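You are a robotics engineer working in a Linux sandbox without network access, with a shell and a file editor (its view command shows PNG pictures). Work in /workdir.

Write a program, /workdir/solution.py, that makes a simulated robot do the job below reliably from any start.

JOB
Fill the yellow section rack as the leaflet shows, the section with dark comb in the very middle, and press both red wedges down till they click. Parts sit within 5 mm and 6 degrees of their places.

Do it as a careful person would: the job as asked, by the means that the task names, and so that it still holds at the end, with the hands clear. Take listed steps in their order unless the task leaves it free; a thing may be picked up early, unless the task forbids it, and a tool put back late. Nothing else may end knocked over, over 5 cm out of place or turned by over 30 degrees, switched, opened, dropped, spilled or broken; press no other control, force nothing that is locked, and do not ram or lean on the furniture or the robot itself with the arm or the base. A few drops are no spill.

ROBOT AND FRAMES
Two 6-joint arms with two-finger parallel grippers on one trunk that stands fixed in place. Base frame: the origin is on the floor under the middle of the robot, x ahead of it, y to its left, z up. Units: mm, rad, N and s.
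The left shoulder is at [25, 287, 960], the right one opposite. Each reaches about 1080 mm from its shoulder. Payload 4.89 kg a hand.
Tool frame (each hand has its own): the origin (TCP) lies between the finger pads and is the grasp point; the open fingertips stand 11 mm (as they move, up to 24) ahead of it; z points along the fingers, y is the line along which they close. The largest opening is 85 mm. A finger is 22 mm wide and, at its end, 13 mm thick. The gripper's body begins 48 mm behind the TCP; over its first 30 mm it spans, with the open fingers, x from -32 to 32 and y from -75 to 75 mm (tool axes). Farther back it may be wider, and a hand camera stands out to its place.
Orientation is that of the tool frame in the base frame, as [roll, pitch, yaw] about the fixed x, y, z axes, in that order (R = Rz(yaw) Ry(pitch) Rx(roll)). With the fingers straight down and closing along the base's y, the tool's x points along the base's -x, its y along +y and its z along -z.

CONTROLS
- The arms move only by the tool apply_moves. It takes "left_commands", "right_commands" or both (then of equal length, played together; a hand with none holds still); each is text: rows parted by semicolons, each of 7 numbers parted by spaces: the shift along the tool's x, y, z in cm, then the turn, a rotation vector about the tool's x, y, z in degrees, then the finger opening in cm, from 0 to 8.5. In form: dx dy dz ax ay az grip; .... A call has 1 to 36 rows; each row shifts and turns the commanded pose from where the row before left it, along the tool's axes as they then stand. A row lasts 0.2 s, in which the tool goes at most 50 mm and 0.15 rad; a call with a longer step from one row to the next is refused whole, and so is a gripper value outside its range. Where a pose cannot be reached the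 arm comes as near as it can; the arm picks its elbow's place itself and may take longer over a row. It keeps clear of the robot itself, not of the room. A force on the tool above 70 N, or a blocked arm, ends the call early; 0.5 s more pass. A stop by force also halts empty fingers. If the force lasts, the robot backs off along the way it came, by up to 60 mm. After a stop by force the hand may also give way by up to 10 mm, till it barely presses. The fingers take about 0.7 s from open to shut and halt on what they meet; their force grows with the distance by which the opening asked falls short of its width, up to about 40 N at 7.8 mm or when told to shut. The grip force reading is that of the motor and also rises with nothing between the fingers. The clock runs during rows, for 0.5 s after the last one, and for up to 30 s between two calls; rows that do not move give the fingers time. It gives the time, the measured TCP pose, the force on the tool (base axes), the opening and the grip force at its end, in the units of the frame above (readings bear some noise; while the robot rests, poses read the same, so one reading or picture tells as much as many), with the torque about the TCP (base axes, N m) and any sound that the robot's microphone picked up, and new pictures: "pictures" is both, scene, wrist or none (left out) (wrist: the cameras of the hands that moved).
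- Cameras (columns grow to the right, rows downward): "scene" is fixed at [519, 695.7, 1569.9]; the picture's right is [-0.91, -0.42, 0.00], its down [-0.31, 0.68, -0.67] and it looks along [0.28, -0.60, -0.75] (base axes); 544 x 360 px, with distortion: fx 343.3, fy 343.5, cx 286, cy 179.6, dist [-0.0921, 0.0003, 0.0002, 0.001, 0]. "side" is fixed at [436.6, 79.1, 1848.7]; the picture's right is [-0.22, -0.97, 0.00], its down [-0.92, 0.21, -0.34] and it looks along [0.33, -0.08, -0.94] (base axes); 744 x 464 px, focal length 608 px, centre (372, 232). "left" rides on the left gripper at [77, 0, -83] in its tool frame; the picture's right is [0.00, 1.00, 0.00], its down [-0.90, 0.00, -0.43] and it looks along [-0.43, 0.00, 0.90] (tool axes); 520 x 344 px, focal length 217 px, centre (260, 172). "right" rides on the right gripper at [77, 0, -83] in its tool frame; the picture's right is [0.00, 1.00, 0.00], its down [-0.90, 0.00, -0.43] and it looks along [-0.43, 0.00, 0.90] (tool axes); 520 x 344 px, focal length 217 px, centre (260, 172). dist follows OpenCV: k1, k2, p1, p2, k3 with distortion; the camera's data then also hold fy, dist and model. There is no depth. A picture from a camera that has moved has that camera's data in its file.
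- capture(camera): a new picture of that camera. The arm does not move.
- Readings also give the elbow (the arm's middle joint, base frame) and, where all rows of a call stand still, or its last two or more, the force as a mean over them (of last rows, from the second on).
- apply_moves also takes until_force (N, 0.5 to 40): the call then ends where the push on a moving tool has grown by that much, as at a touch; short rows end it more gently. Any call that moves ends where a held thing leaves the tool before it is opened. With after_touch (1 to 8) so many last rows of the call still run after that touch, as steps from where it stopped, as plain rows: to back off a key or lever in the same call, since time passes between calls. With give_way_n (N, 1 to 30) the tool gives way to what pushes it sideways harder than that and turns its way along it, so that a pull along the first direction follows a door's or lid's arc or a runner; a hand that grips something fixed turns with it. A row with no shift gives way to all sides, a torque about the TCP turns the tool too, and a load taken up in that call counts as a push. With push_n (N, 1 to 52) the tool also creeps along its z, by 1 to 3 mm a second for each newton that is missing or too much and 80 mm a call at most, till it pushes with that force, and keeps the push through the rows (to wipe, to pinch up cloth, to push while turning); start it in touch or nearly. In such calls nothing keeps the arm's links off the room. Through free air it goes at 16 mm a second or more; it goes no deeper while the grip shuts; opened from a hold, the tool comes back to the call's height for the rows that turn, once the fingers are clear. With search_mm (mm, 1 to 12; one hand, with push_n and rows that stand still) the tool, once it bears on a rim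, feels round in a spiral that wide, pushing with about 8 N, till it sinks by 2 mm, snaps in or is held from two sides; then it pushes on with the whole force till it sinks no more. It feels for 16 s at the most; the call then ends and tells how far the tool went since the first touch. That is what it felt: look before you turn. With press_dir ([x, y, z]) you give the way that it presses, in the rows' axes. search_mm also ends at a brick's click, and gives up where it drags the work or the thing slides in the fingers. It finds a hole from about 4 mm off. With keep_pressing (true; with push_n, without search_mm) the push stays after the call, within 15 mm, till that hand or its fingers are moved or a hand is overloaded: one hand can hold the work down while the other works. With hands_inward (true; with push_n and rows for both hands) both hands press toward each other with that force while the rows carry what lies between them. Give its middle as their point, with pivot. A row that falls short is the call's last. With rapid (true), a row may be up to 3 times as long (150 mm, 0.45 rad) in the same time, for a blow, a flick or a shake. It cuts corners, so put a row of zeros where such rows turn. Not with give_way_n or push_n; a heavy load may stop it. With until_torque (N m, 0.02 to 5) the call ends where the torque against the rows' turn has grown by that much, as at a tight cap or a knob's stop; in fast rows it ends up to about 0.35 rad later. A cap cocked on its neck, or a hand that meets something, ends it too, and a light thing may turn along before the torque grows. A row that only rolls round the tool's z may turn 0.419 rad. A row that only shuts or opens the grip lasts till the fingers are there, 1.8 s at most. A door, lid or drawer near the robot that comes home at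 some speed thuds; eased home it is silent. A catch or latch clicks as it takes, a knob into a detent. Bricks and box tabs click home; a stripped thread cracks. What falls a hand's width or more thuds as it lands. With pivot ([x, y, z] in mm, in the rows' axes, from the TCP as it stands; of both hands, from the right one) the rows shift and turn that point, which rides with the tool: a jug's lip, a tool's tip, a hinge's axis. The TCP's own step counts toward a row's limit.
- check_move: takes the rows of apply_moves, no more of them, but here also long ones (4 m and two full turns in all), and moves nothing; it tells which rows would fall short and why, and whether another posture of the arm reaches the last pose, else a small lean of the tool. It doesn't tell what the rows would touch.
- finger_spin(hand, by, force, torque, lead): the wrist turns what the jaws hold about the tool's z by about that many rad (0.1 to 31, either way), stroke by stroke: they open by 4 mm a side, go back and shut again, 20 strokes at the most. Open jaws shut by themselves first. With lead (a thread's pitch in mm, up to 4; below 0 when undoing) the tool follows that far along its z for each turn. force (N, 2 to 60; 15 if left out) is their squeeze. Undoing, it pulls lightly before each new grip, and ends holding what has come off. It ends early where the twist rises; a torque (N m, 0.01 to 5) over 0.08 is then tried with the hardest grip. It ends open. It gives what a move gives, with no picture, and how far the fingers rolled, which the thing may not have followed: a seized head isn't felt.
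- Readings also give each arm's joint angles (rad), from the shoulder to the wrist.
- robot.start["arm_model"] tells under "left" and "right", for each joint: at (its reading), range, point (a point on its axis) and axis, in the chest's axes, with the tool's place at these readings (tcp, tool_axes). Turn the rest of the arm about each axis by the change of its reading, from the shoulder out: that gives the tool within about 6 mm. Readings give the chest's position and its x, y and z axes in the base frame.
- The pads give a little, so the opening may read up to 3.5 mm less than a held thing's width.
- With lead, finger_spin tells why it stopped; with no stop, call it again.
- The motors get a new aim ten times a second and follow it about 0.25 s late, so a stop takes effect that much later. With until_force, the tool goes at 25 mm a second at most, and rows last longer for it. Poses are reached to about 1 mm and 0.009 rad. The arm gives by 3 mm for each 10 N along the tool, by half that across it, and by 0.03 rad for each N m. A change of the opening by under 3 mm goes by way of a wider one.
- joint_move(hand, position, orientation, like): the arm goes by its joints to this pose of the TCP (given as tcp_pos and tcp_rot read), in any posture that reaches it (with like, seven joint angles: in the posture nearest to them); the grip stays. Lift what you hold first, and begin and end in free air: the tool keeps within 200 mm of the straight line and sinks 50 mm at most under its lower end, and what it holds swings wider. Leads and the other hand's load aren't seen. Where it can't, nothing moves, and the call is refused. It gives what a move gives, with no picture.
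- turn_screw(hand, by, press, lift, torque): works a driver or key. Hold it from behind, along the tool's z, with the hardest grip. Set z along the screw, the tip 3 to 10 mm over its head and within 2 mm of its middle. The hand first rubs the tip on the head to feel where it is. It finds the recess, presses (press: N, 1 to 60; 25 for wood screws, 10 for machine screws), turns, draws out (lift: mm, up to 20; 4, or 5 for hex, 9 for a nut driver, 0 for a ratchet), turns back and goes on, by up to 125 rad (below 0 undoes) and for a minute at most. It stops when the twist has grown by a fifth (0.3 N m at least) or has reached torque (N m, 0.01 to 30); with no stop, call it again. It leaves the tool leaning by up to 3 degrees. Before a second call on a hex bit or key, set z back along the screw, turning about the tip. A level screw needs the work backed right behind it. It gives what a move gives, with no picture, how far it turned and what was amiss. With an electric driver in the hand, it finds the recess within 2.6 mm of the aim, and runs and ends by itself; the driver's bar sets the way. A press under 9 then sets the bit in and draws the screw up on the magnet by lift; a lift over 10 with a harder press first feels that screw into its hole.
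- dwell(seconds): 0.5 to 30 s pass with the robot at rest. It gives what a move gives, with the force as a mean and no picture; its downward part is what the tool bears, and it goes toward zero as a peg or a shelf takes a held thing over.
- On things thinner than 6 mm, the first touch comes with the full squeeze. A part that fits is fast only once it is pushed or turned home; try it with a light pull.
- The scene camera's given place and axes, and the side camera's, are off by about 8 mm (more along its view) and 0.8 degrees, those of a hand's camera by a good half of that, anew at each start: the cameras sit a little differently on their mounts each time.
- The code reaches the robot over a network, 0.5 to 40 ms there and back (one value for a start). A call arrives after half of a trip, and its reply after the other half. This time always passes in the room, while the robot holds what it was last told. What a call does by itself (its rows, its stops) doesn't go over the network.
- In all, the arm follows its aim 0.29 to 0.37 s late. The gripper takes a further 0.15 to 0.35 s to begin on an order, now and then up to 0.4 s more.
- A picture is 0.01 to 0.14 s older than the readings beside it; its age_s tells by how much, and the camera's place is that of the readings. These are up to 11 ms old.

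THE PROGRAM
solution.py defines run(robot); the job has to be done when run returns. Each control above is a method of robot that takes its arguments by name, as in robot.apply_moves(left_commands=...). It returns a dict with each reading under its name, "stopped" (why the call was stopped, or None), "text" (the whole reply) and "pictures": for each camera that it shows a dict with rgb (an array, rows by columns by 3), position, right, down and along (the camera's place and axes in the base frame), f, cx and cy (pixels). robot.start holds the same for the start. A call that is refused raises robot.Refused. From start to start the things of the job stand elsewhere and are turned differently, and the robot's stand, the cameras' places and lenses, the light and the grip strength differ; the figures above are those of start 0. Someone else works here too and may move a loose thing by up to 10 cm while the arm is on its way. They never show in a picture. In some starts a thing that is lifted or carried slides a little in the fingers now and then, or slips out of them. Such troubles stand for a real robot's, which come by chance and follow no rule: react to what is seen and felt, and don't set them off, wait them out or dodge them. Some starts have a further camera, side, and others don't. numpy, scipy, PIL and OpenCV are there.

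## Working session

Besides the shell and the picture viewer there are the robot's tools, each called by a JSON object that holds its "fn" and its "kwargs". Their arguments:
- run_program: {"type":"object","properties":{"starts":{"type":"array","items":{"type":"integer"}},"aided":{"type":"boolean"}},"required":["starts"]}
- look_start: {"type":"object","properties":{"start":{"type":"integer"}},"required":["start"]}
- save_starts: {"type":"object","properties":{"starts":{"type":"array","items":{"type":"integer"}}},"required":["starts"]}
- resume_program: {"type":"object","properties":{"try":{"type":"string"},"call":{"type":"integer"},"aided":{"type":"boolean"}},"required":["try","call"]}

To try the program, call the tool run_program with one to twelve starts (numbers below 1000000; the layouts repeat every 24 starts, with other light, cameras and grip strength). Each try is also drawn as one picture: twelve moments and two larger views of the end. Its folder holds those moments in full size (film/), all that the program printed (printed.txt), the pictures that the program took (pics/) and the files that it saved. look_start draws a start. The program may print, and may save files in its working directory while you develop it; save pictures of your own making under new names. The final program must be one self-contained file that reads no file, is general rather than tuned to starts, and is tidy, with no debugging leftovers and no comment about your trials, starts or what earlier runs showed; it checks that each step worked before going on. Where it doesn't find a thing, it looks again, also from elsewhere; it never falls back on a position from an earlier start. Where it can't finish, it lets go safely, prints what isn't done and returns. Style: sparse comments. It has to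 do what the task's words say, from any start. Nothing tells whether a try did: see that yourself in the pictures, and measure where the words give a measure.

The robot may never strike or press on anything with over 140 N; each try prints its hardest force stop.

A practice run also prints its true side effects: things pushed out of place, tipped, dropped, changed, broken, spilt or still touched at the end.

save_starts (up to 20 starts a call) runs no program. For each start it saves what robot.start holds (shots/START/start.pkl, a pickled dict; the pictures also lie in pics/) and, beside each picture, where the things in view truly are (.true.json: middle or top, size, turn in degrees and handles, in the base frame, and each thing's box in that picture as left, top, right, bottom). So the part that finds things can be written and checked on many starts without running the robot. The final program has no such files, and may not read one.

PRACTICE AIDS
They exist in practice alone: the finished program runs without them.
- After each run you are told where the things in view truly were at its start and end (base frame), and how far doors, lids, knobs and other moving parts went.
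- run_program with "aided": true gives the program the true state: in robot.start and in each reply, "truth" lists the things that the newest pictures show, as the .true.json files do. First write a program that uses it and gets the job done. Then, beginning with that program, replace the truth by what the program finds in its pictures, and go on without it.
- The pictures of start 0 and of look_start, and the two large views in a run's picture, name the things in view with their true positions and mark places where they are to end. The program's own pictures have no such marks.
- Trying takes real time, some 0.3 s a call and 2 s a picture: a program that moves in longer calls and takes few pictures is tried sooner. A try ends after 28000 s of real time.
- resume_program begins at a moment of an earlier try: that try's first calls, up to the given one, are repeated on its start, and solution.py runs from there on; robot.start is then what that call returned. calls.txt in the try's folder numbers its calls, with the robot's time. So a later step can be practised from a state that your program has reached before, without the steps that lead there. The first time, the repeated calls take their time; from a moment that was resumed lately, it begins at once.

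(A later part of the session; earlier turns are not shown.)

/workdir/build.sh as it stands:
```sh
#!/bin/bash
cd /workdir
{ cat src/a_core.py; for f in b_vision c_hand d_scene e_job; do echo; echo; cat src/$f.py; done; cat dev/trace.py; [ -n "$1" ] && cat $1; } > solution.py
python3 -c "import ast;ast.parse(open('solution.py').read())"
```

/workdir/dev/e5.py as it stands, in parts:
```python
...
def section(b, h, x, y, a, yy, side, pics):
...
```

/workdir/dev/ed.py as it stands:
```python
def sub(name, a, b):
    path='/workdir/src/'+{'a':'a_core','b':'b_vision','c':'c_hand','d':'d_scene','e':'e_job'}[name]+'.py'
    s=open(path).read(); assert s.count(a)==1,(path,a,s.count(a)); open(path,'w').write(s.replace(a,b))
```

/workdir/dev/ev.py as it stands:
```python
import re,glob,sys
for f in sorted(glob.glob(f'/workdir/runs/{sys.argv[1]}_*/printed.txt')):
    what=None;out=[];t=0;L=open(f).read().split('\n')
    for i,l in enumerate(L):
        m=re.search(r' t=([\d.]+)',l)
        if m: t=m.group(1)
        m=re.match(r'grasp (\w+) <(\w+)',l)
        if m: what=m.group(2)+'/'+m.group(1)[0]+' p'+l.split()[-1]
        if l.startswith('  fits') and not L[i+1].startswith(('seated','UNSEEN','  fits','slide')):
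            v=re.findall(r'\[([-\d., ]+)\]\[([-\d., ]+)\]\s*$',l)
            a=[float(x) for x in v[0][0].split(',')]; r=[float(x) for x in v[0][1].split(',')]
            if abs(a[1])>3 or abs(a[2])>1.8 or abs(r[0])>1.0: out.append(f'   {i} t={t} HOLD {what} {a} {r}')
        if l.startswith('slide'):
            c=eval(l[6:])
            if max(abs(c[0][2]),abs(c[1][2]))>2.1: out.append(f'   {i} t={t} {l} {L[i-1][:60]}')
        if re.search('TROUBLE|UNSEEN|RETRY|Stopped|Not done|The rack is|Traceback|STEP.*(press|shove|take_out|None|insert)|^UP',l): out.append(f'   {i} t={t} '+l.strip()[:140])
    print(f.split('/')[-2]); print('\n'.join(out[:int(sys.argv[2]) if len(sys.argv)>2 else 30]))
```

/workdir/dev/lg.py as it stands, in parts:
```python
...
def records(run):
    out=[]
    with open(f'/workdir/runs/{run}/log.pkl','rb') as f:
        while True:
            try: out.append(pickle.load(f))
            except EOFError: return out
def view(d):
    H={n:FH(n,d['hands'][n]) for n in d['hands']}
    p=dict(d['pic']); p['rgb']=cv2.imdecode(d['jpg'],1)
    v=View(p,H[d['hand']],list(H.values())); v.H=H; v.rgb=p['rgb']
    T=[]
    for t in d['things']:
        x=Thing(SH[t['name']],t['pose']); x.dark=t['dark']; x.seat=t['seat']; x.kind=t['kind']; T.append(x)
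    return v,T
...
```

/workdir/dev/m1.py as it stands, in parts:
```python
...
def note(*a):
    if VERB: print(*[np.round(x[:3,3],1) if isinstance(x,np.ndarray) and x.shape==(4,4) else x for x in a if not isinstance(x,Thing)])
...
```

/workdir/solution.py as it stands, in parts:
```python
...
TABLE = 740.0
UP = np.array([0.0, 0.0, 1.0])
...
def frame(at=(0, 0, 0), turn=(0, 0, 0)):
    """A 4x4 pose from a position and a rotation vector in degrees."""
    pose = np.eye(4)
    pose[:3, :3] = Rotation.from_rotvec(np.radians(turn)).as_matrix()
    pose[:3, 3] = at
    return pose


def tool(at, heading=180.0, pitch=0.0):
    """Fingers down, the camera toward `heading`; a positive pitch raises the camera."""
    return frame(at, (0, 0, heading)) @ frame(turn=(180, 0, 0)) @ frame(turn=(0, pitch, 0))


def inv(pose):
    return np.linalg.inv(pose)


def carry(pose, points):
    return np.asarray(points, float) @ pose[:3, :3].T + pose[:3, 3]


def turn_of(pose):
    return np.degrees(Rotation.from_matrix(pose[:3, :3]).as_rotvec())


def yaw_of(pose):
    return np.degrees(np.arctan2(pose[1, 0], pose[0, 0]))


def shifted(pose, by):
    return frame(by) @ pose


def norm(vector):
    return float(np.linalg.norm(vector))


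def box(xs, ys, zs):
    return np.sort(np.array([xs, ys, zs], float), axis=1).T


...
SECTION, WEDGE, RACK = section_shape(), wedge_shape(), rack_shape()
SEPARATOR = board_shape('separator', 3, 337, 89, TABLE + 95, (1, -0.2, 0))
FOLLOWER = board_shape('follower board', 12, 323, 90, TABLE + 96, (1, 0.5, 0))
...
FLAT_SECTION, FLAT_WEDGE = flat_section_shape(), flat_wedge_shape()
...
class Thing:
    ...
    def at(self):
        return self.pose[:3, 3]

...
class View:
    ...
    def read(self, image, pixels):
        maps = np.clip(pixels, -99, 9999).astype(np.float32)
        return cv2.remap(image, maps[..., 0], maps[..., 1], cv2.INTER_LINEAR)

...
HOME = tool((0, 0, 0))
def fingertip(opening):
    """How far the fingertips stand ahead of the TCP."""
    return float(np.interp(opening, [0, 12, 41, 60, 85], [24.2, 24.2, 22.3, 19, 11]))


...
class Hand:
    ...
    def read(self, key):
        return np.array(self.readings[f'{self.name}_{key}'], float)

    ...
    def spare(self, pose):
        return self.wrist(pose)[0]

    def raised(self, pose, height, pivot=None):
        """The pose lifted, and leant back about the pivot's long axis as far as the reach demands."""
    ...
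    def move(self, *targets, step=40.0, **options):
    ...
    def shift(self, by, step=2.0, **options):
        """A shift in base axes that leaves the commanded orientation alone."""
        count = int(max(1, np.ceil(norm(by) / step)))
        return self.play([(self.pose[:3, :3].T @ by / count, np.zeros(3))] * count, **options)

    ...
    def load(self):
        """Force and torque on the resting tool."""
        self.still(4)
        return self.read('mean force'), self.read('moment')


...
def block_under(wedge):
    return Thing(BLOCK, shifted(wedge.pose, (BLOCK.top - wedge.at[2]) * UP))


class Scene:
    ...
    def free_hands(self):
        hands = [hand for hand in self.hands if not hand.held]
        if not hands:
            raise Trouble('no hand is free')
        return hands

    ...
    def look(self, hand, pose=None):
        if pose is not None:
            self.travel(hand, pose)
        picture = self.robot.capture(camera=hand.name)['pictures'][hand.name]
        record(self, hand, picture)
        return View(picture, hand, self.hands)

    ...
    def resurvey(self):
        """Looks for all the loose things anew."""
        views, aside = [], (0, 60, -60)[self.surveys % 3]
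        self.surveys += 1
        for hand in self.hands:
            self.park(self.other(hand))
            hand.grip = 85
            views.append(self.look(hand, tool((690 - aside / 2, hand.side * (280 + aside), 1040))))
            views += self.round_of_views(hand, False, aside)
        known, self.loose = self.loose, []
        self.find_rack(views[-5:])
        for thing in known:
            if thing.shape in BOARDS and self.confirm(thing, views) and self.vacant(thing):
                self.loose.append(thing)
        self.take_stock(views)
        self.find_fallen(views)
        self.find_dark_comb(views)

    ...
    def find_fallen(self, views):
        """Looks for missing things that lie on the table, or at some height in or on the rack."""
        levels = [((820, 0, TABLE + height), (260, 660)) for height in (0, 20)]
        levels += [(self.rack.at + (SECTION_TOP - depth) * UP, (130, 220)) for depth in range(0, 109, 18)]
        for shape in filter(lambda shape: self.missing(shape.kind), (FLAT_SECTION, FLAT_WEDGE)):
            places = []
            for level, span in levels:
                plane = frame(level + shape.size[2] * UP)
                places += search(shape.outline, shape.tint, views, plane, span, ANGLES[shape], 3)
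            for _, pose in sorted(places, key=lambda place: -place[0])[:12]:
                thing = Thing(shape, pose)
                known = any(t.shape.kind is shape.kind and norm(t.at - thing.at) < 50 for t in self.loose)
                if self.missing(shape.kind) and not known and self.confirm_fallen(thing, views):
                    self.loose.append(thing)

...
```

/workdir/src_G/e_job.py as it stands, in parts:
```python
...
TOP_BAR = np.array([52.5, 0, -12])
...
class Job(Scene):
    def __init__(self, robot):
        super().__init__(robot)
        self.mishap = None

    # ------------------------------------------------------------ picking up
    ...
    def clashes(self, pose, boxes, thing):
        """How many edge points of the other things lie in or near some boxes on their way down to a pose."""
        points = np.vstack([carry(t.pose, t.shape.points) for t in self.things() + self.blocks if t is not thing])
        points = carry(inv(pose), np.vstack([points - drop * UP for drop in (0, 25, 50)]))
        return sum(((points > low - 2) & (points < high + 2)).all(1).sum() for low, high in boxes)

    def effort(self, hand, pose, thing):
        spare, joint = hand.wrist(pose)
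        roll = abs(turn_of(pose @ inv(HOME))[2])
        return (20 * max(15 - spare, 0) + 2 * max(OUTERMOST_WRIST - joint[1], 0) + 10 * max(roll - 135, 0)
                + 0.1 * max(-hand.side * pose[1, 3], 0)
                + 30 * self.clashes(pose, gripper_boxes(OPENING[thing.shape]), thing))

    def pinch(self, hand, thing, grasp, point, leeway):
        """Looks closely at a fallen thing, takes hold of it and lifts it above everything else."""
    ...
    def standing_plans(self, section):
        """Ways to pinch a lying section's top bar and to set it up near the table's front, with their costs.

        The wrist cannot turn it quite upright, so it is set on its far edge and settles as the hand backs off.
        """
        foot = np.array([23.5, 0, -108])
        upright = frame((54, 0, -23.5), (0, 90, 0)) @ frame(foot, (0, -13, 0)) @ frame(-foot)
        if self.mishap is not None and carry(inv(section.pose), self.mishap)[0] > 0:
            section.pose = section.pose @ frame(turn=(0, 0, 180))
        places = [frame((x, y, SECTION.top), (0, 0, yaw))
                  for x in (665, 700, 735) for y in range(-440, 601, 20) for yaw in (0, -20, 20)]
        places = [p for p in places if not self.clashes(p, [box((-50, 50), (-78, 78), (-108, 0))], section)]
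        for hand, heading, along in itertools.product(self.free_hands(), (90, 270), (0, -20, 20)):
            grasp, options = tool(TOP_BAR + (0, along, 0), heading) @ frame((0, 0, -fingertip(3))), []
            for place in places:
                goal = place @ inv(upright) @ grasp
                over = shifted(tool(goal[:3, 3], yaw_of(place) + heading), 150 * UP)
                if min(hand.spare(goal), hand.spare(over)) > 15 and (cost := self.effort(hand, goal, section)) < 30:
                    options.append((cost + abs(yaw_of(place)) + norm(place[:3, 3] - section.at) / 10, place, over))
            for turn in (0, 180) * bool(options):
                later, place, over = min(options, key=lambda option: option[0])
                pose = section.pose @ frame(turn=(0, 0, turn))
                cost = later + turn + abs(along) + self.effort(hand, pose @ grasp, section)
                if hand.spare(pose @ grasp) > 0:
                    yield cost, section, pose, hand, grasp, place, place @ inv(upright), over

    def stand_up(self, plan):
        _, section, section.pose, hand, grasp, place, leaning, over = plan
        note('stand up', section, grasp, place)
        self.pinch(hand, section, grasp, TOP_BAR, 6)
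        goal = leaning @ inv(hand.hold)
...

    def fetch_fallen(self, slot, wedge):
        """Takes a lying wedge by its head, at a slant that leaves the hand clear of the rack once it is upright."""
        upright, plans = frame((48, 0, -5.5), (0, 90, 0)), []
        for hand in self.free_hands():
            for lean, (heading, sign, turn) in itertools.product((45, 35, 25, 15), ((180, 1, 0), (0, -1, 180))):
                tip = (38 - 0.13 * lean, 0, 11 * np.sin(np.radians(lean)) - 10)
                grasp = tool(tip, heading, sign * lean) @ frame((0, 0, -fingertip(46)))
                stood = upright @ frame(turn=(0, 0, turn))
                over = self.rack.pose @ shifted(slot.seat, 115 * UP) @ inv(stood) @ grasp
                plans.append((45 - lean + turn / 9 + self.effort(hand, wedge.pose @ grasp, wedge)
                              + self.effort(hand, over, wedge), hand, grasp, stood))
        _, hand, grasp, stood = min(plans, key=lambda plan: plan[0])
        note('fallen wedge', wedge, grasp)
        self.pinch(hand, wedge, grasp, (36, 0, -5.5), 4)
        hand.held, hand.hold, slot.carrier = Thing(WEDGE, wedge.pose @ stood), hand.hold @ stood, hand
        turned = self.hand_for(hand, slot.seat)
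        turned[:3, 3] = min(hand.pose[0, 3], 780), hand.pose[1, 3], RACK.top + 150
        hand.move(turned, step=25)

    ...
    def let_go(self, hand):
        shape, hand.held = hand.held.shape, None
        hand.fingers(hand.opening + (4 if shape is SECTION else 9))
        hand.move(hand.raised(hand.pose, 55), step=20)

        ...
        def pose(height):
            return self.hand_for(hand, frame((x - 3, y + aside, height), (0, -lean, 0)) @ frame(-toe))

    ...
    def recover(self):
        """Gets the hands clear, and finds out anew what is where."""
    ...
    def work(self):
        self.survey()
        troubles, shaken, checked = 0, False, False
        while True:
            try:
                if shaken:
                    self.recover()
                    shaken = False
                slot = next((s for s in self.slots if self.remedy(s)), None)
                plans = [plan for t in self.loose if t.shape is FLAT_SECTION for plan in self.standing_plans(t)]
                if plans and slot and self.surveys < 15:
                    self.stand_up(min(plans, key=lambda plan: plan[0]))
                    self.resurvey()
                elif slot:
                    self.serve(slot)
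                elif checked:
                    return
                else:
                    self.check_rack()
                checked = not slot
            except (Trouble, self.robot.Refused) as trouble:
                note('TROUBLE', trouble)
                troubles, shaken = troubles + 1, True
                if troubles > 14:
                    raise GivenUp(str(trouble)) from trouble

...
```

```bash
cd /workdir; python3 dev/ev.py 029; grep -n -A24 "STEP section 1 of row 3" runs/029_start124/printed.txt | cut -c1-230; sed -n 280,294p runs/028_start124/calls.txt
```

```text
029_start124
   127 t=142.0 TROUBLE the section left the fingers
   242 t=271.9 slide [[-0.3, 4.4, -15.7], [-0.2, 3.1, 4.7]]   fits [(0.61), (0.83)] 275 [0.0, -1.8, -5.8][3.48, -0.0, -0
   243 t=271.9 RETRY separator after row 1
   731 t=770.9 The rack is filled and both wedges have clicked.
471:STEP section 1 of row 3 missing fetch 1
472-grasp left <section [964.9, 308.6, 848.0][0.0, 0.0, 18.1] sup=0.86/634> 18.3 [-0.  3. -2.] 8.0
473-   [304 r t=495.4 n=10  p=[559.9, -380.2, 1047.9] r=[0.21, 0.11, -0.21] F=[0.3, 0.3, 0.1] M=[0.01, -0.03, -0.03] w=84.8 g=0.0  ]
474-   [305 l t=501.4 n=27  p=[964.8, 311.2, 899.9] r=[-5.19, -6.75, -72.0] F=[0.4, -0.2, 0.3] M=[0.0, -0.01, 0.05] w=53.1 g=0.0  ]
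475-   [306 picture 68 left]
476-confirm 1 <section [965.1, 308.3, 848.0][0.0, 0.0, 18.23] sup=0.98/176>
477-   [307 l t=502.8 n=3  p=[963.6, 311.5, 878.0] r=[-5.19, -6.82, -71.49] F=[0.1, 0.6, 0.3] M=[-0.02, 0.02, -0.03] w=53.1 g=0.2  ]
478-   [308 l t=505.6 n=11 5 p=[963.6, 311.1, 845.8] r=[-5.19, -6.82, -71.49] F=[0.2, -0.1, 0.5] M=[-0.03, 0.01, 0.0] w=53.1 g=0.0  ]
479-   [309 l t=507.2 n=2  p=[963.6, 311.2, 845.9] r=[-5.19, -6.82, -71.49] F=[0.4, 0.2, 0.5] M=[-0.04, -0.05, -0.02] w=42.4 g=8.9  ]
480-   [310 l t=508.1 n=1  p=[963.6, 311.2, 845.9] r=[-5.19, -6.82, -71.49] F=[-0.3, -0.9, 0.4] M=[0.04, 0.0, -0.01] w=42.4 g=8.6  ]
481-   [311 l t=509.9 n=6  p=[963.5, 311.1, 869.5] r=[-5.19, -6.82, -71.49] F=[0.1, 0.3, -0.1] M=[-0.02, -0.04, 0.01] w=42.4 g=8.4  ]
482-   [312 l t=512.3 n=9  p=[957.4, 308.8, 976.5] r=[-1.95, -8.87, -71.63] F=[0.0, 0.1, -0.9] M=[-0.01, -0.01, 0.0] w=42.4 g=8.7  ]
483-   [313 l t=516.8 n=19  p=[681.5, 124.1, 974.3] r=[-5.93, -6.38, -86.17] F=[0.6, 0.4, -0.5] M=[0.01, 0.03, 0.01] w=42.4 g=8.8  ]
484-   [314 picture 69 left]
485-confirm 1 <rack [731.8, 14.6, 838.0][0.0, 0.0, 3.74] sup=0.96/181>
486-  fits [(1.0)] 128 [-0.0, 0.1, -0.4][-0.2, -0.11, 0.14]
487-   [315 l t=517.9 n=2  p=[676.2, 119.2, 976.0] r=[-2.84, -9.12, -86.34] F=[-0.8, 0.2, -0.2] M=[-0.01, 0.0, 0.03] w=42.4 g=8.7  ]
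488-   [316 l t=518.8 n=1  p=[674.0, 119.6, 976.0] r=[-3.02, -9.12, -86.34] F=[-0.4, 0.0, -0.2] M=[0.03, -0.02, 0.02] w=42.4 g=8.1  ]
489-   [317 l t=519.6 n=1  p=[675.1, 119.5, 975.6] r=[-2.94, -9.03, -86.35] F=[-0.5, -0.1, -2.0] M=[0.02, 0.03, -0.01] w=42.4 g=8.9  ]
490-   [318 l t=525.6 n=27 3 p=[674.1, 117.3, 869.7] r=[-2.93, -9.21, -86.33] F=[0.3, -0.3, -0.9] M=[-0.02, 0.02, 0.01] w=42.4 g=8.9  ]
491-   [319 l t=527.0 n=4  p=[677.4, 123.6, 869.5] r=[-3.02, -9.12, -86.34] F=[0.1, -1.2, -0.5] M=[-0.04, 0.03, 0.01] w=42.4 g=8.7  ]
492-   [320 l t=527.9 n=1  p=[677.5, 123.7, 869.5] r=[-3.11, -9.21, -86.33] F=[-0.4, -1.7, 0.2] M=[-0.06, 0.01, 0.06] w=42.4 g=8.7  ]
493-   [321 l t=529.5 n=5 2.5 p=[677.7, 123.7, 865.0] r=[-3.02, -9.12, -86.34] F=[0.0, -0.5, -0.3] M=[-0.05, 0.0, 0.03] w=42.4 g=8.6  ]
494-toe [-63.  109.1 -80.7]
495-   [322 l t=530.9 n=2  p=[677.7, 123.7, 865.0] r=[-3.02, -9.12, -86.34] F=[0.6, 0.5, 0.3] M=[0.05, -0.05, 0.0] w=46.8 g=0.1  ]
280 447.7 s apply_moves
281 453.8 s apply_moves
282 453.8 s capture
283 455.1 s apply_moves
284 455.9 s apply_moves
285 458.7 s apply_moves
286 460.7 s apply_moves
287 461.6 s apply_moves
288 463.4 s apply_moves
289 466.4 s apply_moves
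290 467.6 s apply_moves
291 468.7 s apply_moves
292 469.7 s apply_moves
293 473.3 s apply_moves
294 473.4 s capture
```

```bash
cd /workdir/dev; ls -t | head -50; cat x2.py; grep -l resume *.py; ls ../runs | cut -c1-3 | uniq -c | tr '\n' ' '
```

```text
clean_G.py
trace.py
final.py
x2.py
p5.py
_r.py
f5.py
f4.py
pk.py
aft.py
s2.py
sv.py
m1.py
w3.py
feel.sh
x1.py
g2.py
g1.py
lg.py
ev.py
ed.py
t6.py
t5.py
show.py
b1.py
mkres.py
w2.py
t0.py
t2.py
t1.py
s1.py
e8.py
e7.py
lay.py
e6.py
eh.py
e5.py
w1.py
e4.py
f3.py
e3.py
base.py
e2.py
ik.py
f2.py
p1.pkl
f1.py
fit.py
mont.py
e1.py

_X = dict(armed=False, picks=0)
_play, _fetch, _run = Hand.play, Job.fetch, run
def play(self, rows, **options):
    flat = norm((self.pose[:3, :3] @ sum(r[0] for r in rows))[:2])
    if _X['armed'] and self.held and flat > 80 and len(rows) > 5 and not options:
        _X['armed'] = False
        k = int(_X['rng'].integers(0, len(rows) - 3))
        use = rows[:k + 4] + [(np.zeros(3), np.zeros(3))] * 2
        text = '; '.join(' '.join(f'{v:.4f}' for v in (*np.divide(s, 10), *t, (self.grip if i < k else self.gripped + 8) / 10)) for i, (s, t) in enumerate(use))
        reply = self.robot.apply_moves(**{self.name + '_commands': text}); self.readings.update(reply)
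        note('UP forced drop', self.held.shape.name, k, len(rows)); trace(self, use, {}, reply)
        return _play(self, [(np.zeros(3), np.zeros(3))] * 5)
    return _play(self, rows, **options)
def fetch(self, slot):
    rng = _X['rng']; index = self.slots.index(slot)
    if slot.tries == 1 and index in _X['moves']:
        t = self.choose(slot); pose = t.pose
        for _ in range(200):
            a = rng.uniform(0, 6.28); t.pose = shifted(pose, rng.uniform(40, 100) * np.array([np.cos(a), np.sin(a), 0])) @ frame(turn=(0, 0, rng.uniform(-20, 20)))
            if self.vacant(t) and 620 < t.at[0] < 970 and -440 < t.at[1] < 520: break
        note('UP moved', t.shape.name, np.round(t.at - pose[:3, 3]))
    _fetch(self, slot)
    if slot.tries == 1 and index in _X['drops']:
        _X['armed'] = True
    if slot.tries == 1 and index == _X['rack']:
        a = rng.uniform(0, 6.28); by = rng.uniform(30, 90) * np.array([0.5 * np.cos(a), np.sin(a), 0])
        self.rack.pose = shifted(self.rack.pose, by) @ frame(turn=(0, 0, rng.uniform(-8, 8))); note('UP rack moved', np.round(by))
_recover = Job.recover
def recover(self):
    _recover(self)
    if any(map(self.missing, STOCK)) and not any(h.held for h in self.hands): raise GivenUp('UP lost')
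Hand.play, Job.fetch, Job.recover = play, fetch, recover
def run(robot):
    rng = _X['rng'] = np.random.default_rng(int(abs(sum(robot.start['left_tcp_pos'])) * 10 + abs(sum(robot.start['right_tcp_pos'])) * 10))
    sections = [0, 1, 2, 4, 5, 6, 8, 9, 10]
    _X['drops'] = set(rng.choice(sections, 2, replace=False)) | {12, 13}
    _X['moves'] = set(); _X['rack'] = -1
    note('UP plan', sorted(map(int, _X['drops'])), sorted(map(int, _X['moves'])), _X['rack'])
    _run(robot)
      1 004       1 005       1 006       1 007       1 008       1 009       1 010       1 011       1 012       8 013       3 014       1 015       8 016       8 017       1 018       1 019       4 020       5 021       8 022      12 023       6 024       6 025      10 026      12 027      12 028       1 029 
```

```bash
cd /workdir/dev; cat mkres.py; cat p5.py | head -60; cat f5.py | head -40; cat x1.py | head -40
```

```text
"""python3 dev/mkres.py RUN CALL body.py : builds solution.py that restores the state logged at picture call CALL and runs body(job)"""
import sys,pickle,base64,os,subprocess
import numpy as np
run,call,body=sys.argv[1],int(sys.argv[2]),sys.argv[3]
R=[]
with open(f'/workdir/runs/{run}/log.pkl','rb') as f:
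    while True:
        try: R.append(pickle.load(f))
        except EOFError: break
d=[r for r in R if r['call']==call][0]
d={k:d[k] for k in ('hands','things','call')}
for n,h in d['hands'].items():
    if 'base' not in h:
        st=pickle.load(open(f"/workdir/shots/{run.split('start')[1]}/start.pkl",'rb'))
        h['base']=np.array(st['arm_model'][n]['point'][0])+st['chest position']
src=f'''
import base64
def run(robot):
    d=pickle.loads(base64.b64decode({base64.b64encode(pickle.dumps(d))!r}))
    robot.start['arm_model']={{n:dict(point=[h['base']-robot.start['chest position']]) for n,h in d['hands'].items()}}
    job=Job(robot); _S['calls']=d['call']
    SH={{s.name:s for s in (SECTION,WEDGE,RACK,SEPARATOR,FOLLOWER)}}; T=[]
    for t in d['things']:
        x=Thing(SH[t['name']],t['pose']); x.dark=t['dark']; x.seat=t['seat']; T.append(x)
        if t['kind']=='loose': job.loose.append(x)
        if t['kind']=='placed': job.placed.append(x)
    job.rack=T[0]
    for h in job.hands:
        e=d['hands'][h.name]; h.mount,h.bias,h.grip,h.hold=e['mount'],e['bias'],e['grip'],e['hold']
        h.held=T[e['held']] if e['held'] is not None else None
    body(job)
'''+open(body).read()
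open('/workdir/dev/_r.py','w').write(src)
subprocess.run(['/workdir/build.sh','/workdir/dev/_r.py'],check=True)
"""p5.py: standing plans for every logged state in which a section lies"""
from m1 import *
exec(open('/workdir/src/e_job.py').read())
import pickle
class Rb:
    start=pickle.load(open(sorted(glob.glob('/workdir/shots/*/start.pkl'))[0],'rb'))
for f in sorted(glob.glob('/workdir/runs/02[345]_*/log.pkl')):
    run=f.split('/')[-2]; last=None
    for k,d in enumerate(records(run)):
        L=[t for t in d['things'] if t['name']=='fallen section' and t['kind']=='loose']
        key=tuple(int(t['pose'][0,3]/30) for t in L)
        if not L or key==last: continue
        last=key
        v,T=view(d); j=Job(Rb); j.rack=T[0]; j.loose=[t for t in T[1:] if t.kind]
        for h in j.hands: h.base=d['hands'][h.name]['base']
        t0=time.time(); P=[p for t in j.loose if t.shape is FLAT_SECTION for p in j.standing_plans(t)]
        if not P: print(run,k,'none',[t['pose'][:2,3].round() for t in L]); continue
        c,s,pose,h,g,pl,_,_=min(P,key=lambda p:p[0])
        print(run,k,round(c),s.at.round(),h.name,pl[:2,3],round(yaw_of(pl)),round(yaw_of(g)),g[1,3].round(),round(time.time()-t0,1),[t.at[:2].round().tolist() for t in j.loose if t.shape is SECTION and t.at[0]<800])
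from m1 import *
import m1
run=sys.argv[1]; R=records(run); a=int(sys.argv[2])
s,V=scene(R,range(a,a+10)); s.loose=[t for t in view(R[a+9])[1] if t.kind=='loose']
shape=FLAT_SECTION; C=[]
for d in range(0,109,18):
    C+=search(shape.outline,shape.tint,V,frame(s.rack.at+(18-d+47)*UP),(130,220),ANGLES[shape],2,grain=1.5)
C.sort(key=lambda c:-c[0]); m1.VERB=True; ts=[]
for sc,p in C[:5]:
    t=Thing(shape,p); t0=time.time(); s.confirm_fallen(t,V); print(round(sc,2),p[:3,3].round(),'->',t.at.round(),turn_of(t.pose).round(),round(t.support,2),t.seen,round(time.time()-t0,1)); ts.append(t)
t=max(ts,key=lambda t:t.support)
grid([render(v,s.things()+[t],z=1,only=[t]) for v in (V[2],V[5],V[7])],3)

def topple(job, t, sign):
    hand = job.hands[bool(t.at[1] < 0)]
    job.park(job.other(hand)); hand.grip = 0
    p = t.pose @ tool((-sign * 45, 0, 12), 90)
    job.travel(hand, shifted(p, 50 * UP)); hand.move(p, step=15)
    hand.move(t.pose @ tool((sign * 15, 0, 12), 90), step=8)
    hand.move(shifted(hand.pose, 80 * UP))
    job.mishap = t.at

def drop(job, slot, at, turn=(0, 0, 0)):
    slot.tries = 1
    job.fetch(slot)
    hand = slot.carrier
    job.ferry(hand, frame(at, turn))
    hand.held = slot.carrier = None
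    hand.fingers(70)

def run(robot):
    job = Job(robot)
    job.survey()
    try:
        dark = next(t for t in job.loose if t.dark)
        topple(job, dark, 1)
        slot = job.slots[-2]
        drop(job, slot, (800, 420, 900), (0, 25, 30))
        job.resurvey()
        lying = next(t for t in job.loose if t.shape is FLAT_SECTION)
        job.stand_up(lying)
        job.resurvey()
        note('DARK', [(_f(t)) for t in job.loose if t.dark])
        job.fetch(slot)
        job.hover(slot.carrier, *slot.at[:2])
        job.insert(slot)
    except (Trouble, robot.Refused) as e:
        note('TROUBLE', e)
    note(' ' * 2500)
```

```bash
cd /workdir/runs; for d in 01[3-9]_* 02[0-3]_* 027_* 029_*; do f=$d/printed.txt; [ -f $f ] || continue; n=$(grep -c "left the fingers" $f); if [ $n -gt 0 ]; then echo "== $d: $(grep -E 'rack is filled|Not done' $f | cut -c1-60)"; grep -B3 "TROUBLE.*left the fingers" $f | cut -c1-200; fi; done; ls -d 01[3-9]_* 02[0-3]_* 027_* 029_* | wc -l
```

```text
== 016_start8: 
   [106 l t=199.6 n=1  p=[930.4, 76.0, 843.7] r=[-13.42, 11.12, 102.39] F=[-0.2, -0.1, -0.1] M=[-0.01, 0.0, 0.06] w=17.7  ]
   [107 l t=201.2 n=2  p=[930.9, 76.1, 843.9] r=[-13.56, 10.84, 102.32] F=[3.0, 0.6, -0.1] M=[0.05, -0.16, -0.01] w=3.2  ]
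   [108 l t=203.1 n=6  p=[930.0, 75.4, 867.7] r=[-13.47, 11.16, 102.38] F=[-0.1, -0.1, -0.3] M=[0.0, -0.01, 0.01] w=0.0  ]
TROUBLE the separator left the fingers
== 017_start14: The rack is filled and both wedges have clicked.
   [70 r t=146.8 n=2  p=[651.5, -264.3, 857.8] r=[-0.05, -0.53, 95.72] F=[-0.7, 0.8, 2.2] M=[0.01, -0.05, 0.02] w=42.7  ]
   [71 r t=148.7 n=6  p=[651.7, -264.3, 880.8] r=[-0.05, -0.53, 95.72] F=[0.4, 0.6, -0.7] M=[0.01, 0.0, 0.03] w=42.7  ]
   [72 r t=151.2 n=7  p=[652.7, -264.0, 989.1] r=[0.17, -0.29, 95.72] F=[-0.3, -0.6, -0.5] M=[0.01, 0.0, 0.0] w=0.0 stopped in row 7 (right hand): the held thing left the tool; the commanded pose is n
TROUBLE the section left the fingers
--
   [342 r t=582.5 n=6  p=[838.9, -298.9, 881.9] r=[-0.05, -0.27, 101.68] F=[0.3, -1.0, -0.5] M=[0.03, -0.03, 0.0] w=42.7  ]
   [343 r t=584.5 n=7  p=[838.6, -298.9, 987.4] r=[0.38, 0.16, 101.68] F=[0.2, 0.1, -0.1] M=[0.02, 0.04, 0.01] w=42.7  ]
   [344 r t=586.7 n=12  p=[740.8, -160.6, 995.7] r=[-0.3, -0.05, 96.92] F=[1.3, -0.5, 0.6] M=[0.01, -0.02, -0.04] w=0.0 stopped in row 9 (right hand): the held thing left the tool; the commanded pose 
TROUBLE the section left the fingers
== 017_start3: Not done: section 2 of row 2 missing; section 3 of row 2 mis
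   [324 r t=493.8 n=1  p=[665.9, -387.8, 858.2] r=[0.02, 0.02, 109.93] F=[-0.1, -0.7, -0.4] M=[0.0, -0.01, 0.01] w=53.6  ]
   [325 r t=495.9 n=2  p=[665.6, -387.8, 858.3] r=[0.02, 0.02, 109.93] F=[-0.7, 0.9, 0.2] M=[-0.03, -0.02, 0.01] w=43.0  ]
   [326 r t=498.5 n=6  p=[665.6, -386.9, 882.1] r=[0.02, 0.02, 109.93] F=[0.8, 0.0, 0.0] M=[0.01, 0.0, 0.01] w=0.0 stopped in row 6 (right hand): the held thing left the tool; the commanded pose is no
TROUBLE the section left the fingers
== 017_start8: Not done: section 3 of row 3 missing; follower board after r
   [201 l t=382.4 n=2  p=[960.1, 97.0, 841.7] r=[-22.77, 17.61, 101.33] F=[0.7, 1.1, -0.5] M=[0.04, -0.13, 0.08] w=2.7  ]
   [202 l t=384.4 n=6  p=[959.8, 95.5, 865.5] r=[-22.43, 17.82, 101.38] F=[0.8, 0.4, -0.5] M=[0.01, 0.02, 0.02] w=2.7  ]
   [203 l t=386.4 n=8  p=[957.5, 96.7, 942.2] r=[-23.79, 16.09, 101.04] F=[0.3, -1.2, -1.4] M=[-0.09, 0.0, -0.05] w=0.4 stopped in row 8 (left hand): the held thing left the tool; the commanded pose i
TROUBLE the separator left the fingers
--
   [283 l t=542.8 n=2  p=[922.0, 337.6, 857.4] r=[0.08, -0.34, -86.21] F=[0.4, 0.0, 0.3] M=[-0.01, 0.03, 0.0] w=43.0  ]
   [284 l t=544.7 n=6  p=[922.0, 338.6, 882.1] r=[0.08, -0.34, -86.21] F=[-0.1, 0.7, 0.0] M=[0.01, 0.01, -0.02] w=43.0  ]
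   [285 l t=547.1 n=7  p=[921.9, 335.8, 984.8] r=[-0.23, -0.21, -86.21] F=[-0.4, -0.3, -0.7] M=[0.01, -0.01, 0.02] w=0.0 stopped in row 7 (left hand): the held thing left the tool; the commanded pose 
TROUBLE the section left the fingers
== 020_start3: 
   [327 r t=536.7 n=6  p=[839.6, -273.1, 881.4] r=[0.07, 0.07, 85.29] F=[-0.5, 0.7, -0.5] M=[-0.01, -0.02, 0.05] w=42.8 g=11.1  ]
   [328 r t=538.8 n=7  p=[839.5, -273.9, 989.6] r=[0.07, 0.07, 85.29] F=[-0.4, -0.1, -0.8] M=[0.0, -0.02, 0.0] w=42.8 g=10.5  ]
   [329 r t=540.9 n=11  p=[732.4, -146.8, 993.1] r=[-0.25, -0.07, 89.13] F=[0.4, 0.4, -0.2] M=[0.0, 0.02, -0.02] w=39.3 g=0.0 stopped in row 8 (right hand): the held thing left the tool; the commanded
TROUBLE the section left the fingers
== 020_start8: 
  fits [(0.99)] 129 [-0.0, -0.2, -3.0][-0.21, -0.06, 0.02]
   [45 l t=95.6 n=2  p=[779.5, 126.5, 989.2] r=[0.39, -0.19, -86.78] F=[0.3, 0.7, -0.5] M=[0.04, 0.05, 0.01] w=42.8 g=12.4  ]
   [46 l t=102.2 n=29 3 p=[779.4, 127.0, 878.4] r=[0.34, -0.15, -86.78] F=[-0.1, 0.1, 1.5] M=[-0.02, 0.02, 0.03] w=39.5 g=0.1 stopped in row 29 (left hand): the force on the tool changed by as much as
TROUBLE the section left the fingers
== 021_start3: Not done: follower board after row 3 missing; left wedge mis
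== 022_start16: The rack is filled and both wedges have clicked.
   [38 l t=76.9 n=1  p=[676.4, 334.5, 845.9] r=[0.02, -0.02, -87.58] F=[0.6, 1.0, -0.5] M=[0.01, 0.03, -0.02] w=42.0 g=18.5  ]
   [39 l t=78.7 n=6  p=[676.1, 334.7, 870.4] r=[0.02, -0.02, -87.58] F=[-0.7, 0.1, 0.3] M=[0.0, 0.03, -0.04] w=42.0 g=18.8  ]
   [40 l t=81.6 n=8  p=[677.2, 332.8, 976.3] r=[0.07, -0.07, -87.58] F=[0.1, 0.2, -0.5] M=[-0.01, 0.02, 0.0] w=37.9 g=0.1 stopped in row 8 (left hand): the held thing left the tool; the commanded pose
TROUBLE the section left the fingers
--
   [407 l t=642.5 n=1  p=[868.2, 44.2, 831.4] r=[-12.84, 11.52, 95.77] F=[-0.8, 0.3, 0.2] M=[0.01, 0.05, 0.0] w=12.0 g=38.8  ]
   [408 l t=644.3 n=6  p=[868.1, 42.8, 856.0] r=[-12.84, 11.52, 95.77] F=[-0.4, 0.1, 1.2] M=[0.02, -0.03, -0.02] w=12.0 g=38.7  ]
   [409 l t=645.4 n=7  p=[868.5, 44.4, 876.2] r=[-12.84, 11.52, 95.77] F=[-0.6, -0.2, -0.1] M=[0.02, 0.03, -0.05] w=0.0 g=31.5 stopped in row 4 (left hand): the held thing left the tool; the commanded
TROUBLE the follower board left the fingers
== 022_start3: The rack is filled and both wedges have clicked.
   [227 r t=383.9 n=1  p=[948.3, -10.1, 834.0] r=[30.94, 25.29, -97.34] F=[0.4, -0.7, -0.3] M=[0.0, -0.03, -0.04] w=2.8 g=31.8  ]
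   [228 r t=385.8 n=6  p=[948.3, -10.0, 858.0] r=[30.73, 25.34, -97.37] F=[0.0, -0.2, -0.2] M=[-0.01, 0.02, -0.03] w=2.8 g=31.2  ]
   [229 r t=387.9 n=8  p=[947.4, -10.6, 937.8] r=[31.72, 24.4, -97.01] F=[0.0, -0.6, -0.3] M=[0.02, -0.02, 0.03] w=0.3 g=30.1 stopped in row 8 (right hand): the held thing left the tool; the commanded
TROUBLE the separator left the fingers
--
   [455 l t=773.7 n=6  p=[687.5, 466.6, 866.8] r=[-0.1, -0.03, -27.42] F=[-0.7, 0.4, 0.7] M=[-0.02, 0.0, -0.05] w=46.1 g=36.7  ]
   [456 l t=775.8 n=7  p=[688.9, 467.0, 967.1] r=[-0.26, 0.3, -27.36] F=[1.0, 0.0, -0.4] M=[0.0, 0.0, 0.0] w=46.1 g=36.5  ]
   [457 l t=778.7 n=16  p=[652.9, 195.1, 978.6] r=[0.09, -0.01, -6.39] F=[0.1, 2.2, -0.7] M=[-0.18, 0.06, -0.02] w=0.0 g=30.0 stopped in row 12 (left hand): the held thing left the tool; the commanded
TROUBLE the wedge left the fingers
== 023_start102: The rack is filled and both wedges have clicked.
   [282 l t=470.5 n=6  p=[944.8, 261.3, 869.6] r=[0.26, 0.22, -114.68] F=[0.2, 0.4, -0.3] M=[0.0, -0.02, -0.04] w=42.4 g=14.1  ]
   [283 l t=472.8 n=8  p=[937.5, 264.2, 978.1] r=[2.84, -3.81, -114.64] F=[1.0, -0.1, -1.2] M=[0.01, -0.02, 0.02] w=42.4 g=14.7  ]
   [284 l t=474.9 n=12  p=[790.0, 175.7, 982.2] r=[0.94, -1.48, -102.07] F=[0.9, 1.1, -0.4] M=[-0.11, 0.11, -0.02] w=38.5 g=0.1 stopped in row 9 (left hand): the held thing left the tool; the commande
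TROUBLE the section left the fingers
== 023_start106: The rack is filled and both wedges have clicked.
   [284 l t=461.2 n=1  p=[960.1, 286.7, 846.5] r=[11.7, 8.32, -107.86] F=[0.1, 0.5, -0.2] M=[-0.01, -0.02, -0.01] w=42.3 g=16.0  ]
   [285 l t=463.1 n=6  p=[959.8, 287.7, 870.3] r=[11.7, 8.32, -107.86] F=[0.2, -0.3, -0.9] M=[0.03, 0.02, 0.01] w=42.3 g=16.4  ]
   [286 l t=465.1 n=8  p=[956.9, 288.2, 941.6] r=[12.8, 6.57, -107.54] F=[0.6, 0.6, -1.0] M=[-0.07, 0.04, -0.01] w=38.2 g=0.1 stopped in row 8 (left hand): the held thing left the tool; the commanded 
TROUBLE the section left the fingers
== 029_start124: The rack is filled and both wedges have clicked.
   [76 r t=138.0 n=1  p=[671.7, -252.7, 846.2] r=[0.25, -0.2, 90.62] F=[0.3, 0.5, 1.0] M=[0.03, 0.01, -0.01] w=42.4 g=10.9  ]
   [77 r t=139.8 n=6  p=[671.6, -252.7, 870.4] r=[0.34, -0.11, 90.62] F=[0.3, 1.1, -0.5] M=[0.01, -0.01, 0.01] w=42.4 g=10.3  ]
   [78 r t=142.0 n=8  p=[671.2, -252.7, 969.4] r=[0.25, -0.2, 90.62] F=[-0.2, -0.1, 0.0] M=[0.01, -0.04, 0.0] w=38.4 g=0.0 stopped in row 8 (right hand): the held thing left the tool; the commanded po
TROUBLE the section left the fingers
72
```

```bash
cd /workdir/runs; for d in 028_*; do echo $d $(grep -c capture $d/calls.txt) $(tail -1 $d/calls.txt); done; for d in 027_*; do echo $d $(grep -c capture $d/calls.txt) $(tail -1 $d/calls.txt); done
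```

```text
028_start124 185 626 1324.6 s apply_moves
028_start125 74 430 734.3 s apply_moves
028_start126 76 452 738.4 s apply_moves
028_start127 77 483 778.3 s apply_moves
028_start128 97 469 821.8 s apply_moves
028_start129 77 475 755.5 s apply_moves
028_start130 100 566 894.2 s apply_moves
028_start131 81 493 785.5 s apply_moves
028_start132 76 419 689.7 s apply_moves
028_start133 74 439 707.9 s apply_moves
028_start134 94 488 808.0 s apply_moves
028_start135 94 504 821.7 s apply_moves
027_start112 74 457 716.8 s apply_moves
027_start113 85 514 860.5 s apply_moves
027_start114 78 457 757.1 s apply_moves
027_start115 97 473 845.2 s apply_moves
027_start116 74 432 738.1 s apply_moves
027_start117 77 439 715.0 s apply_moves
027_start118 74 441 700.1 s apply_moves
027_start119 81 459 733.8 s apply_moves
027_start120 75 421 675.5 s apply_moves
027_start121 82 457 751.3 s apply_moves
027_start122 80 447 764.5 s apply_moves
027_start123 74 442 743.8 s apply_moves
```

```bash
cd /workdir/dev && python3 - <<'EOF'
from ed import sub
sub('e', '''        self.mishap = None
''', '''        self.mishap = np.zeros(3)
''')
sub('e', '''        if self.mishap is not None and carry(inv(section.pose), self.mishap)[0] > 0:
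''', '''        if carry(inv(section.pose), self.mishap)[0] > 0:
''')
sub('e', '''                    yield cost, section, pose, hand, grasp, place, place @ inv(upright), over

    def stand_up(self, plan):
        _, section, section.pose, hand, grasp, place, leaning, over = plan
        note('stand up', section, grasp, place)
''', '''                    yield cost, self.stand_up, section, pose, hand, grasp, place, place @ inv(upright), over

    def stand_up(self, section, pose, hand, grasp, place, leaning, over):
        section.pose = pose
        note('stand up', section, grasp, place)
''')
sub('e', '''    def fetch_fallen(self, slot, wedge):
''', '''    def nearing_plans(self, section):
        """Ways to pinch a section that lies far out with a slanted hand and to lay it nearer, with their costs."""
        places = [frame((x, y, FLAT_SECTION.top), (0, 0, yaw_of(section.pose)))
                  for x in (760, 800, 840) if section.at[0] > x + 120 for y in range(-420, 561, 20)]
        places = [p for p in places if not self.clashes(p, [box((-80, 80), (-80, 80), (-47, 0))], section)]
        places = sorted(places, key=lambda place: norm(place[:3, 3] - section.at))[:12]
        for hand, side, pitch in itertools.product(self.free_hands(), (0, 90, 180, 270), (-15, -25, -35, -45)):
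            for heading in (90, 270) * bool(places):
                wall = frame(turn=(0, 0, side))
                grasp = wall @ tool(TOP_BAR, heading, pitch) @ frame((0, 0, -fingertip(3)))
                if hand.spare(section.pose @ grasp) > 0:
                    costs = [self.effort(hand, place @ grasp, section) for place in places]
                    cost = 120 - pitch + min(costs) + self.effort(hand, section.pose @ grasp, section)
                    yield cost, self.bring_near, section, hand, grasp, carry(wall, TOP_BAR), places[np.argmin(costs)]

    def bring_near(self, section, hand, grasp, point, place):
        note('bring near', section, grasp, place)
        self.pinch(hand, section, grasp, point, 6)
        goal = place @ inv(hand.hold)
        hand.move(hand.raised(goal, 175), shifted(goal, 20 * UP), step=20)
        hand.shift(-26 * UP, step=2, until_force=3)
        self.let_go(hand)
        self.mishap = self.mishap + (place - section.home)[:3, 3]

    def fetch_fallen(self, slot, wedge):
''')
sub('e', '''                plans = [plan for t in self.loose if t.shape is FLAT_SECTION for plan in self.standing_plans(t)]
                if plans and slot and self.surveys < 15:
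                    self.stand_up(min(plans, key=lambda plan: plan[0]))
''', '''                plans = [plan for t in self.loose if t.shape is FLAT_SECTION
                         for plan in (*self.standing_plans(t), *self.nearing_plans(t))]
                if plans and slot and self.surveys < 15:
                    _, rescue, *details = min(plans, key=lambda plan: plan[0])
                    rescue(*details)
''')
sub('d', '''            views.append(self.look(hand, tool((690 - aside / 2, hand.side * (280 + aside), 1040))))
''', '''            for x, pitch in ((690 - aside / 2, 0), (880, -10)):
                views.append(self.look(hand, tool((x, hand.side * (280 + aside), 1040), 180, pitch)))
''')
sub('d', '''        levels = [((820, 0, TABLE + height), (260, 660)) for height in (0, 20)]
''', '''        levels = [((850, 0, TABLE + height), (290, 660)) for height in (0, 20)]
''')
EOF
cat > mkres2.py <<'EOF'
"""python3 dev/mkres2.py RUN PICTURE_CALL body.py : solution.py restores the state logged at that call in place of the survey, then runs body(job)"""
import sys,pickle,base64,subprocess
run,call,body=sys.argv[1],int(sys.argv[2]),sys.argv[3]
R=[]
with open(f'/workdir/runs/{run}/log.pkl','rb') as f:
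    while True:
        try: R.append(pickle.load(f))
        except EOFError: break
d=[r for r in R if r['call']==call][0]
d={k:d[k] for k in ('hands','things','call')}
src=f'''
import base64
_D=pickle.loads(base64.b64decode({base64.b64encode(pickle.dumps(d))!r}))
def survey(job):
    d=_D
    SH={{s.name:s for s in (SECTION,WEDGE,RACK,SEPARATOR,FOLLOWER,FLAT_SECTION,FLAT_WEDGE)}}; T=[]
    for t in d['things']:
        x=Thing(SH[t['name']],t['pose']); x.dark=t['dark']; x.seat=t['seat']; T.append(x)
        if t['kind']=='loose': job.loose.append(x)
        if t['kind']=='placed':
            s=min((s for s in job.slots if s.shape is x.shape),key=lambda s:norm(s.at-x.seat[:3,3])); s.thing=x; s.clicked=True
    job.rack=T[0]; job.blocks=[block_under(t) for t in job.loose if t.shape is WEDGE]
    for h in job.hands:
        e=d['hands'][h.name]; h.mount,h.bias=e['mount'],e['bias']
    body(job)
Job.survey=survey
_run=run
def run(robot):
    robot.start['arm_model']={{n:dict(point=[h['base']-robot.start['chest position']]) for n,h in _D['hands'].items()}}
    _run(robot)
'''+open(body).read()
open('/workdir/dev/_r.py','w').write(src)
subprocess.run(['/workdir/build.sh','/workdir/dev/_r.py'],check=True)
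EOF
cat > b2.py <<'EOF'
def body(job):
    job.mishap = np.array([957., 309, 976])
    job.recover()
EOF
cat > p6.py <<'EOF'
from m1 import *
exec(open('/workdir/src/e_job.py').read())
import pickle
class Rb:
    start=pickle.load(open(sorted(glob.glob('/workdir/shots/*/start.pkl'))[0],'rb'))
d=records('029_start124')[67]
v,T=view(d); j=Job(Rb); j.rack=T[0]; base=[t for t in T[1:] if t.kind and not (t.shape is SECTION and t.at[0]>950)]
for h in j.hands: h.base=d['hands'][h.name]['base']
for x,y in ((1066,331),(1000,331),(960,400),(1110,331),(1066,500),(1040,-300),(1080,-330),(1000,-420)):
  for yaw in (0,20,45,90):
    t=Thing(FLAT_SECTION,frame((x,y,FLAT_SECTION.top),(0,0,yaw))); j.loose=[b for b in base if norm((b.at-t.at)[:2])>110]+[t]
    t0=time.time(); P=[*j.standing_plans(t),*j.nearing_plans(t)]
    if not P: print(x,y,yaw,'none'); continue
    p=min(P,key=lambda p:p[0])
    if p[1]==j.bring_near: g=t.pose@p[4]; print(x,y,yaw,round(p[0]),'near',p[3].name,turn_of(g@inv(HOME)).round(),round(p[3].spare(g)),p[6][:2,3],round(time.time()-t0,1))
    else: print(x,y,yaw,round(p[0]),'stand',p[4].name,round(time.time()-t0,1))
EOF
python3 p6.py; cd ..; python3 dev/mkres2.py 029_start124 306 dev/b2.py
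```

```text
1066 331 0 145 near left [ -0. -25.  -0.] 23 [840. 300.] 7.4
1066 331 20 145 near left [  4. -25.  20.] 32 [840. 340.] 6.2
1066 331 45 145 near left [ 10. -24.  44.] 23 [840. 340.] 6.5
1066 331 90 145 near left [ -0. -25.  -0.] 23 [840. 300.] 6.7
1000 331 0 135 near left [ -0. -15.  -0.] 51 [840. 340.] 7.5
1000 331 20 135 near left [  3. -15.  20.] 63 [840. 340.] 9.6
1000 331 45 135 near left [  6. -14.  45.] 64 [840. 340.] 7.2
1000 331 90 135 near left [ -0. -15.  -0.] 51 [840. 340.] 7.3
960 400 0 135 near left [ -0. -15.  -0.] 91 [800. 400.] 7.4
960 400 20 135 near left [  3. -15.  20.] 106 [800. 340.] 9.0
960 400 45 135 near left [ -6. -14. -45.] 33 [800. 380.] 10.3
960 400 90 25 stand left 9.1
1110 331 0 165 near left [ -0. -45.  -0.] 33 [840. 300.] 9.1
1110 331 20 155 near left [  6. -35.  19.] 17 [840. 340.] 10.2
1110 331 45 181 near left [-14. -33. -44.] 14 [840. 300.] 10.1
1110 331 90 165 near left [ -0. -45.  -0.] 33 [840. 300.] 10.1
1066 500 0 145 near left [ -0. -25.  -0.] 24 [840. 400.] 10.6
1066 500 20 145 near left [  4. -25.  20.] 31 [840. 520.] 10.7
1066 500 45 145 near left [ 10. -24.  44.] 30 [840. 540.] 10.2
1066 500 90 145 near left [ -0. -25.  -0.] 24 [840. 400.] 9.9
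1040 -300 0 172 near right [ -0. -25.  -0.] 48 [760. 320.] 10.4
1040 -300 20 169 near right [  3. -15.  20.] 13 [ 760. -420.] 10.7
1040 -300 45 135 near right [ -6. -14. -45.] 20 [ 760. -300.] 10.5
1040 -300 90 172 near right [ -0. -25.  -0.] 48 [760. 320.] 10.8
1080 -330 0 182 near right [ -0. -35.  -0.] 41 [760. 320.] 10.3
1080 -330 20 145 near right [  4. -25.  20.] 17 [ 760. -420.] 9.6
1080 -330 45 145 near right [ 10. -24.  44.] 18 [ 760. -300.] 9.5
1080 -330 90 182 near right [ -0. -35.  -0.] 41 [760. 320.] 9.8
1000 -420 0 222 stand right 11.2
1000 -420 20 135 near right [  3. -15.  20.] 65 [ 760. -420.] 10.8
1000 -420 45 135 near right [ -6. -14. -45.] 69 [ 760. -420.] 11.4
1000 -420 90 277 near right [ -0. -25.  -0.] 90 [760. 320.] 11.5
```

```bash
cd /workdir/dev && python3 - <<'EOF'
from ed import sub
sub('e', '''        places = [frame((x, y, FLAT_SECTION.top), (0, 0, yaw_of(section.pose)))
                  for x in (760, 800, 840) if section.at[0] > x + 120 for y in range(-420, 561, 20)]
''', '''        places = [frame((x, y, FLAT_SECTION.top), (0, 0, yaw_of(section.pose)))
                  for x in (760, 800, 840) for y in range(-420, 561, 20)
                  if section.at[0] > x + 120 and abs(y - section.at[1]) < 350]
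''')
EOF
cd ..; python3 dev/mkres2.py 029_start124 306 dev/b2.py
```

```text
(no output)
```

{"fn": "resume_program", "kwargs": {"try": "028_start124", "call": 291}}

```text
start 124: the program ran to its end; ended at 796 s after 198 calls; force stops 0; side effects: none; picture: runs/030_start124/film.png
truly, at the start (base frame, mm): section rack middle [731.0, 14.0, 789.0], turned -86.0 degrees; new section middle [661.0, 288.0, 794.0], turned -90.0 degrees; new section middle [755.0, 314.0, 794.0], turned -98.0 degrees; new section middle [837.0, 276.0, 794.0], turned -83.0 degrees; new section middle [965.0, 308.0, 794.0], turned -72.0 degrees; bait section middle [727.0, -382.0, 794.0], turned -53.0 degrees; new section middle [671.0, -252.0, 794.0], turned -89.0 degrees; new section middle [745.0, -248.0, 794.0], turned -92.0 degrees; new section middle [846.0, -294.0, 794.0], turned -85.0 degrees; new section middle [921.0, -204.0, 794.0], turned -85.0 degrees; slotted separator middle [927.0, 35.0, 790.0], turned -89.0 degrees; slotted separator middle [962.0, 36.0, 790.0], turned -89.0 degrees; follower board middle [890.0, 34.0, 791.0], turned -89.0 degrees; wedge middle [655.0, 441.0, 794.0], turned -94.0 degrees; wedge middle [711.0, 437.0, 794.0], turned -94.0 degrees; wedge block middle [683.0, 439.0, 765.0], turned -94.0 degrees
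truly, at the end (base frame, mm): section rack middle [732.0, 14.0, 789.0], turned -86.0 degrees; new section middle [788.0, 128.0, 802.0], turned -86.0 degrees; new section middle [797.0, 20.0, 802.0], turned -86.0 degrees; new section middle [738.0, 123.0, 802.0], turned -86.0 degrees; new section middle [685.0, 121.0, 802.0], turned -86.0 degrees; bait section middle [745.0, 14.0, 802.0], turned -86.0 degrees; new section middle [804.0, -88.0, 802.0], turned -86.0 degrees; new section middle [753.0, -94.0, 802.0], turned -86.0 degrees; new section middle [692.0, 11.0, 802.0], turned -86.0 degrees; new section middle [700.0, -97.0, 802.0], turned -86.0 degrees; slotted separator middle [771.0, 18.0, 793.0], turned -86.0 degrees; slotted separator middle [718.0, 13.0, 793.0], turned -86.0 degrees; follower board middle [661.0, 11.0, 793.0], turned -86.0 degrees; wedge middle [643.0, 93.0, 816.0], turned -86.0 degrees; wedge middle [655.0, -76.0, 816.0], turned -86.0 degrees; wedge block middle [683.0, 439.0, 765.0], turned -94.0 degrees
```

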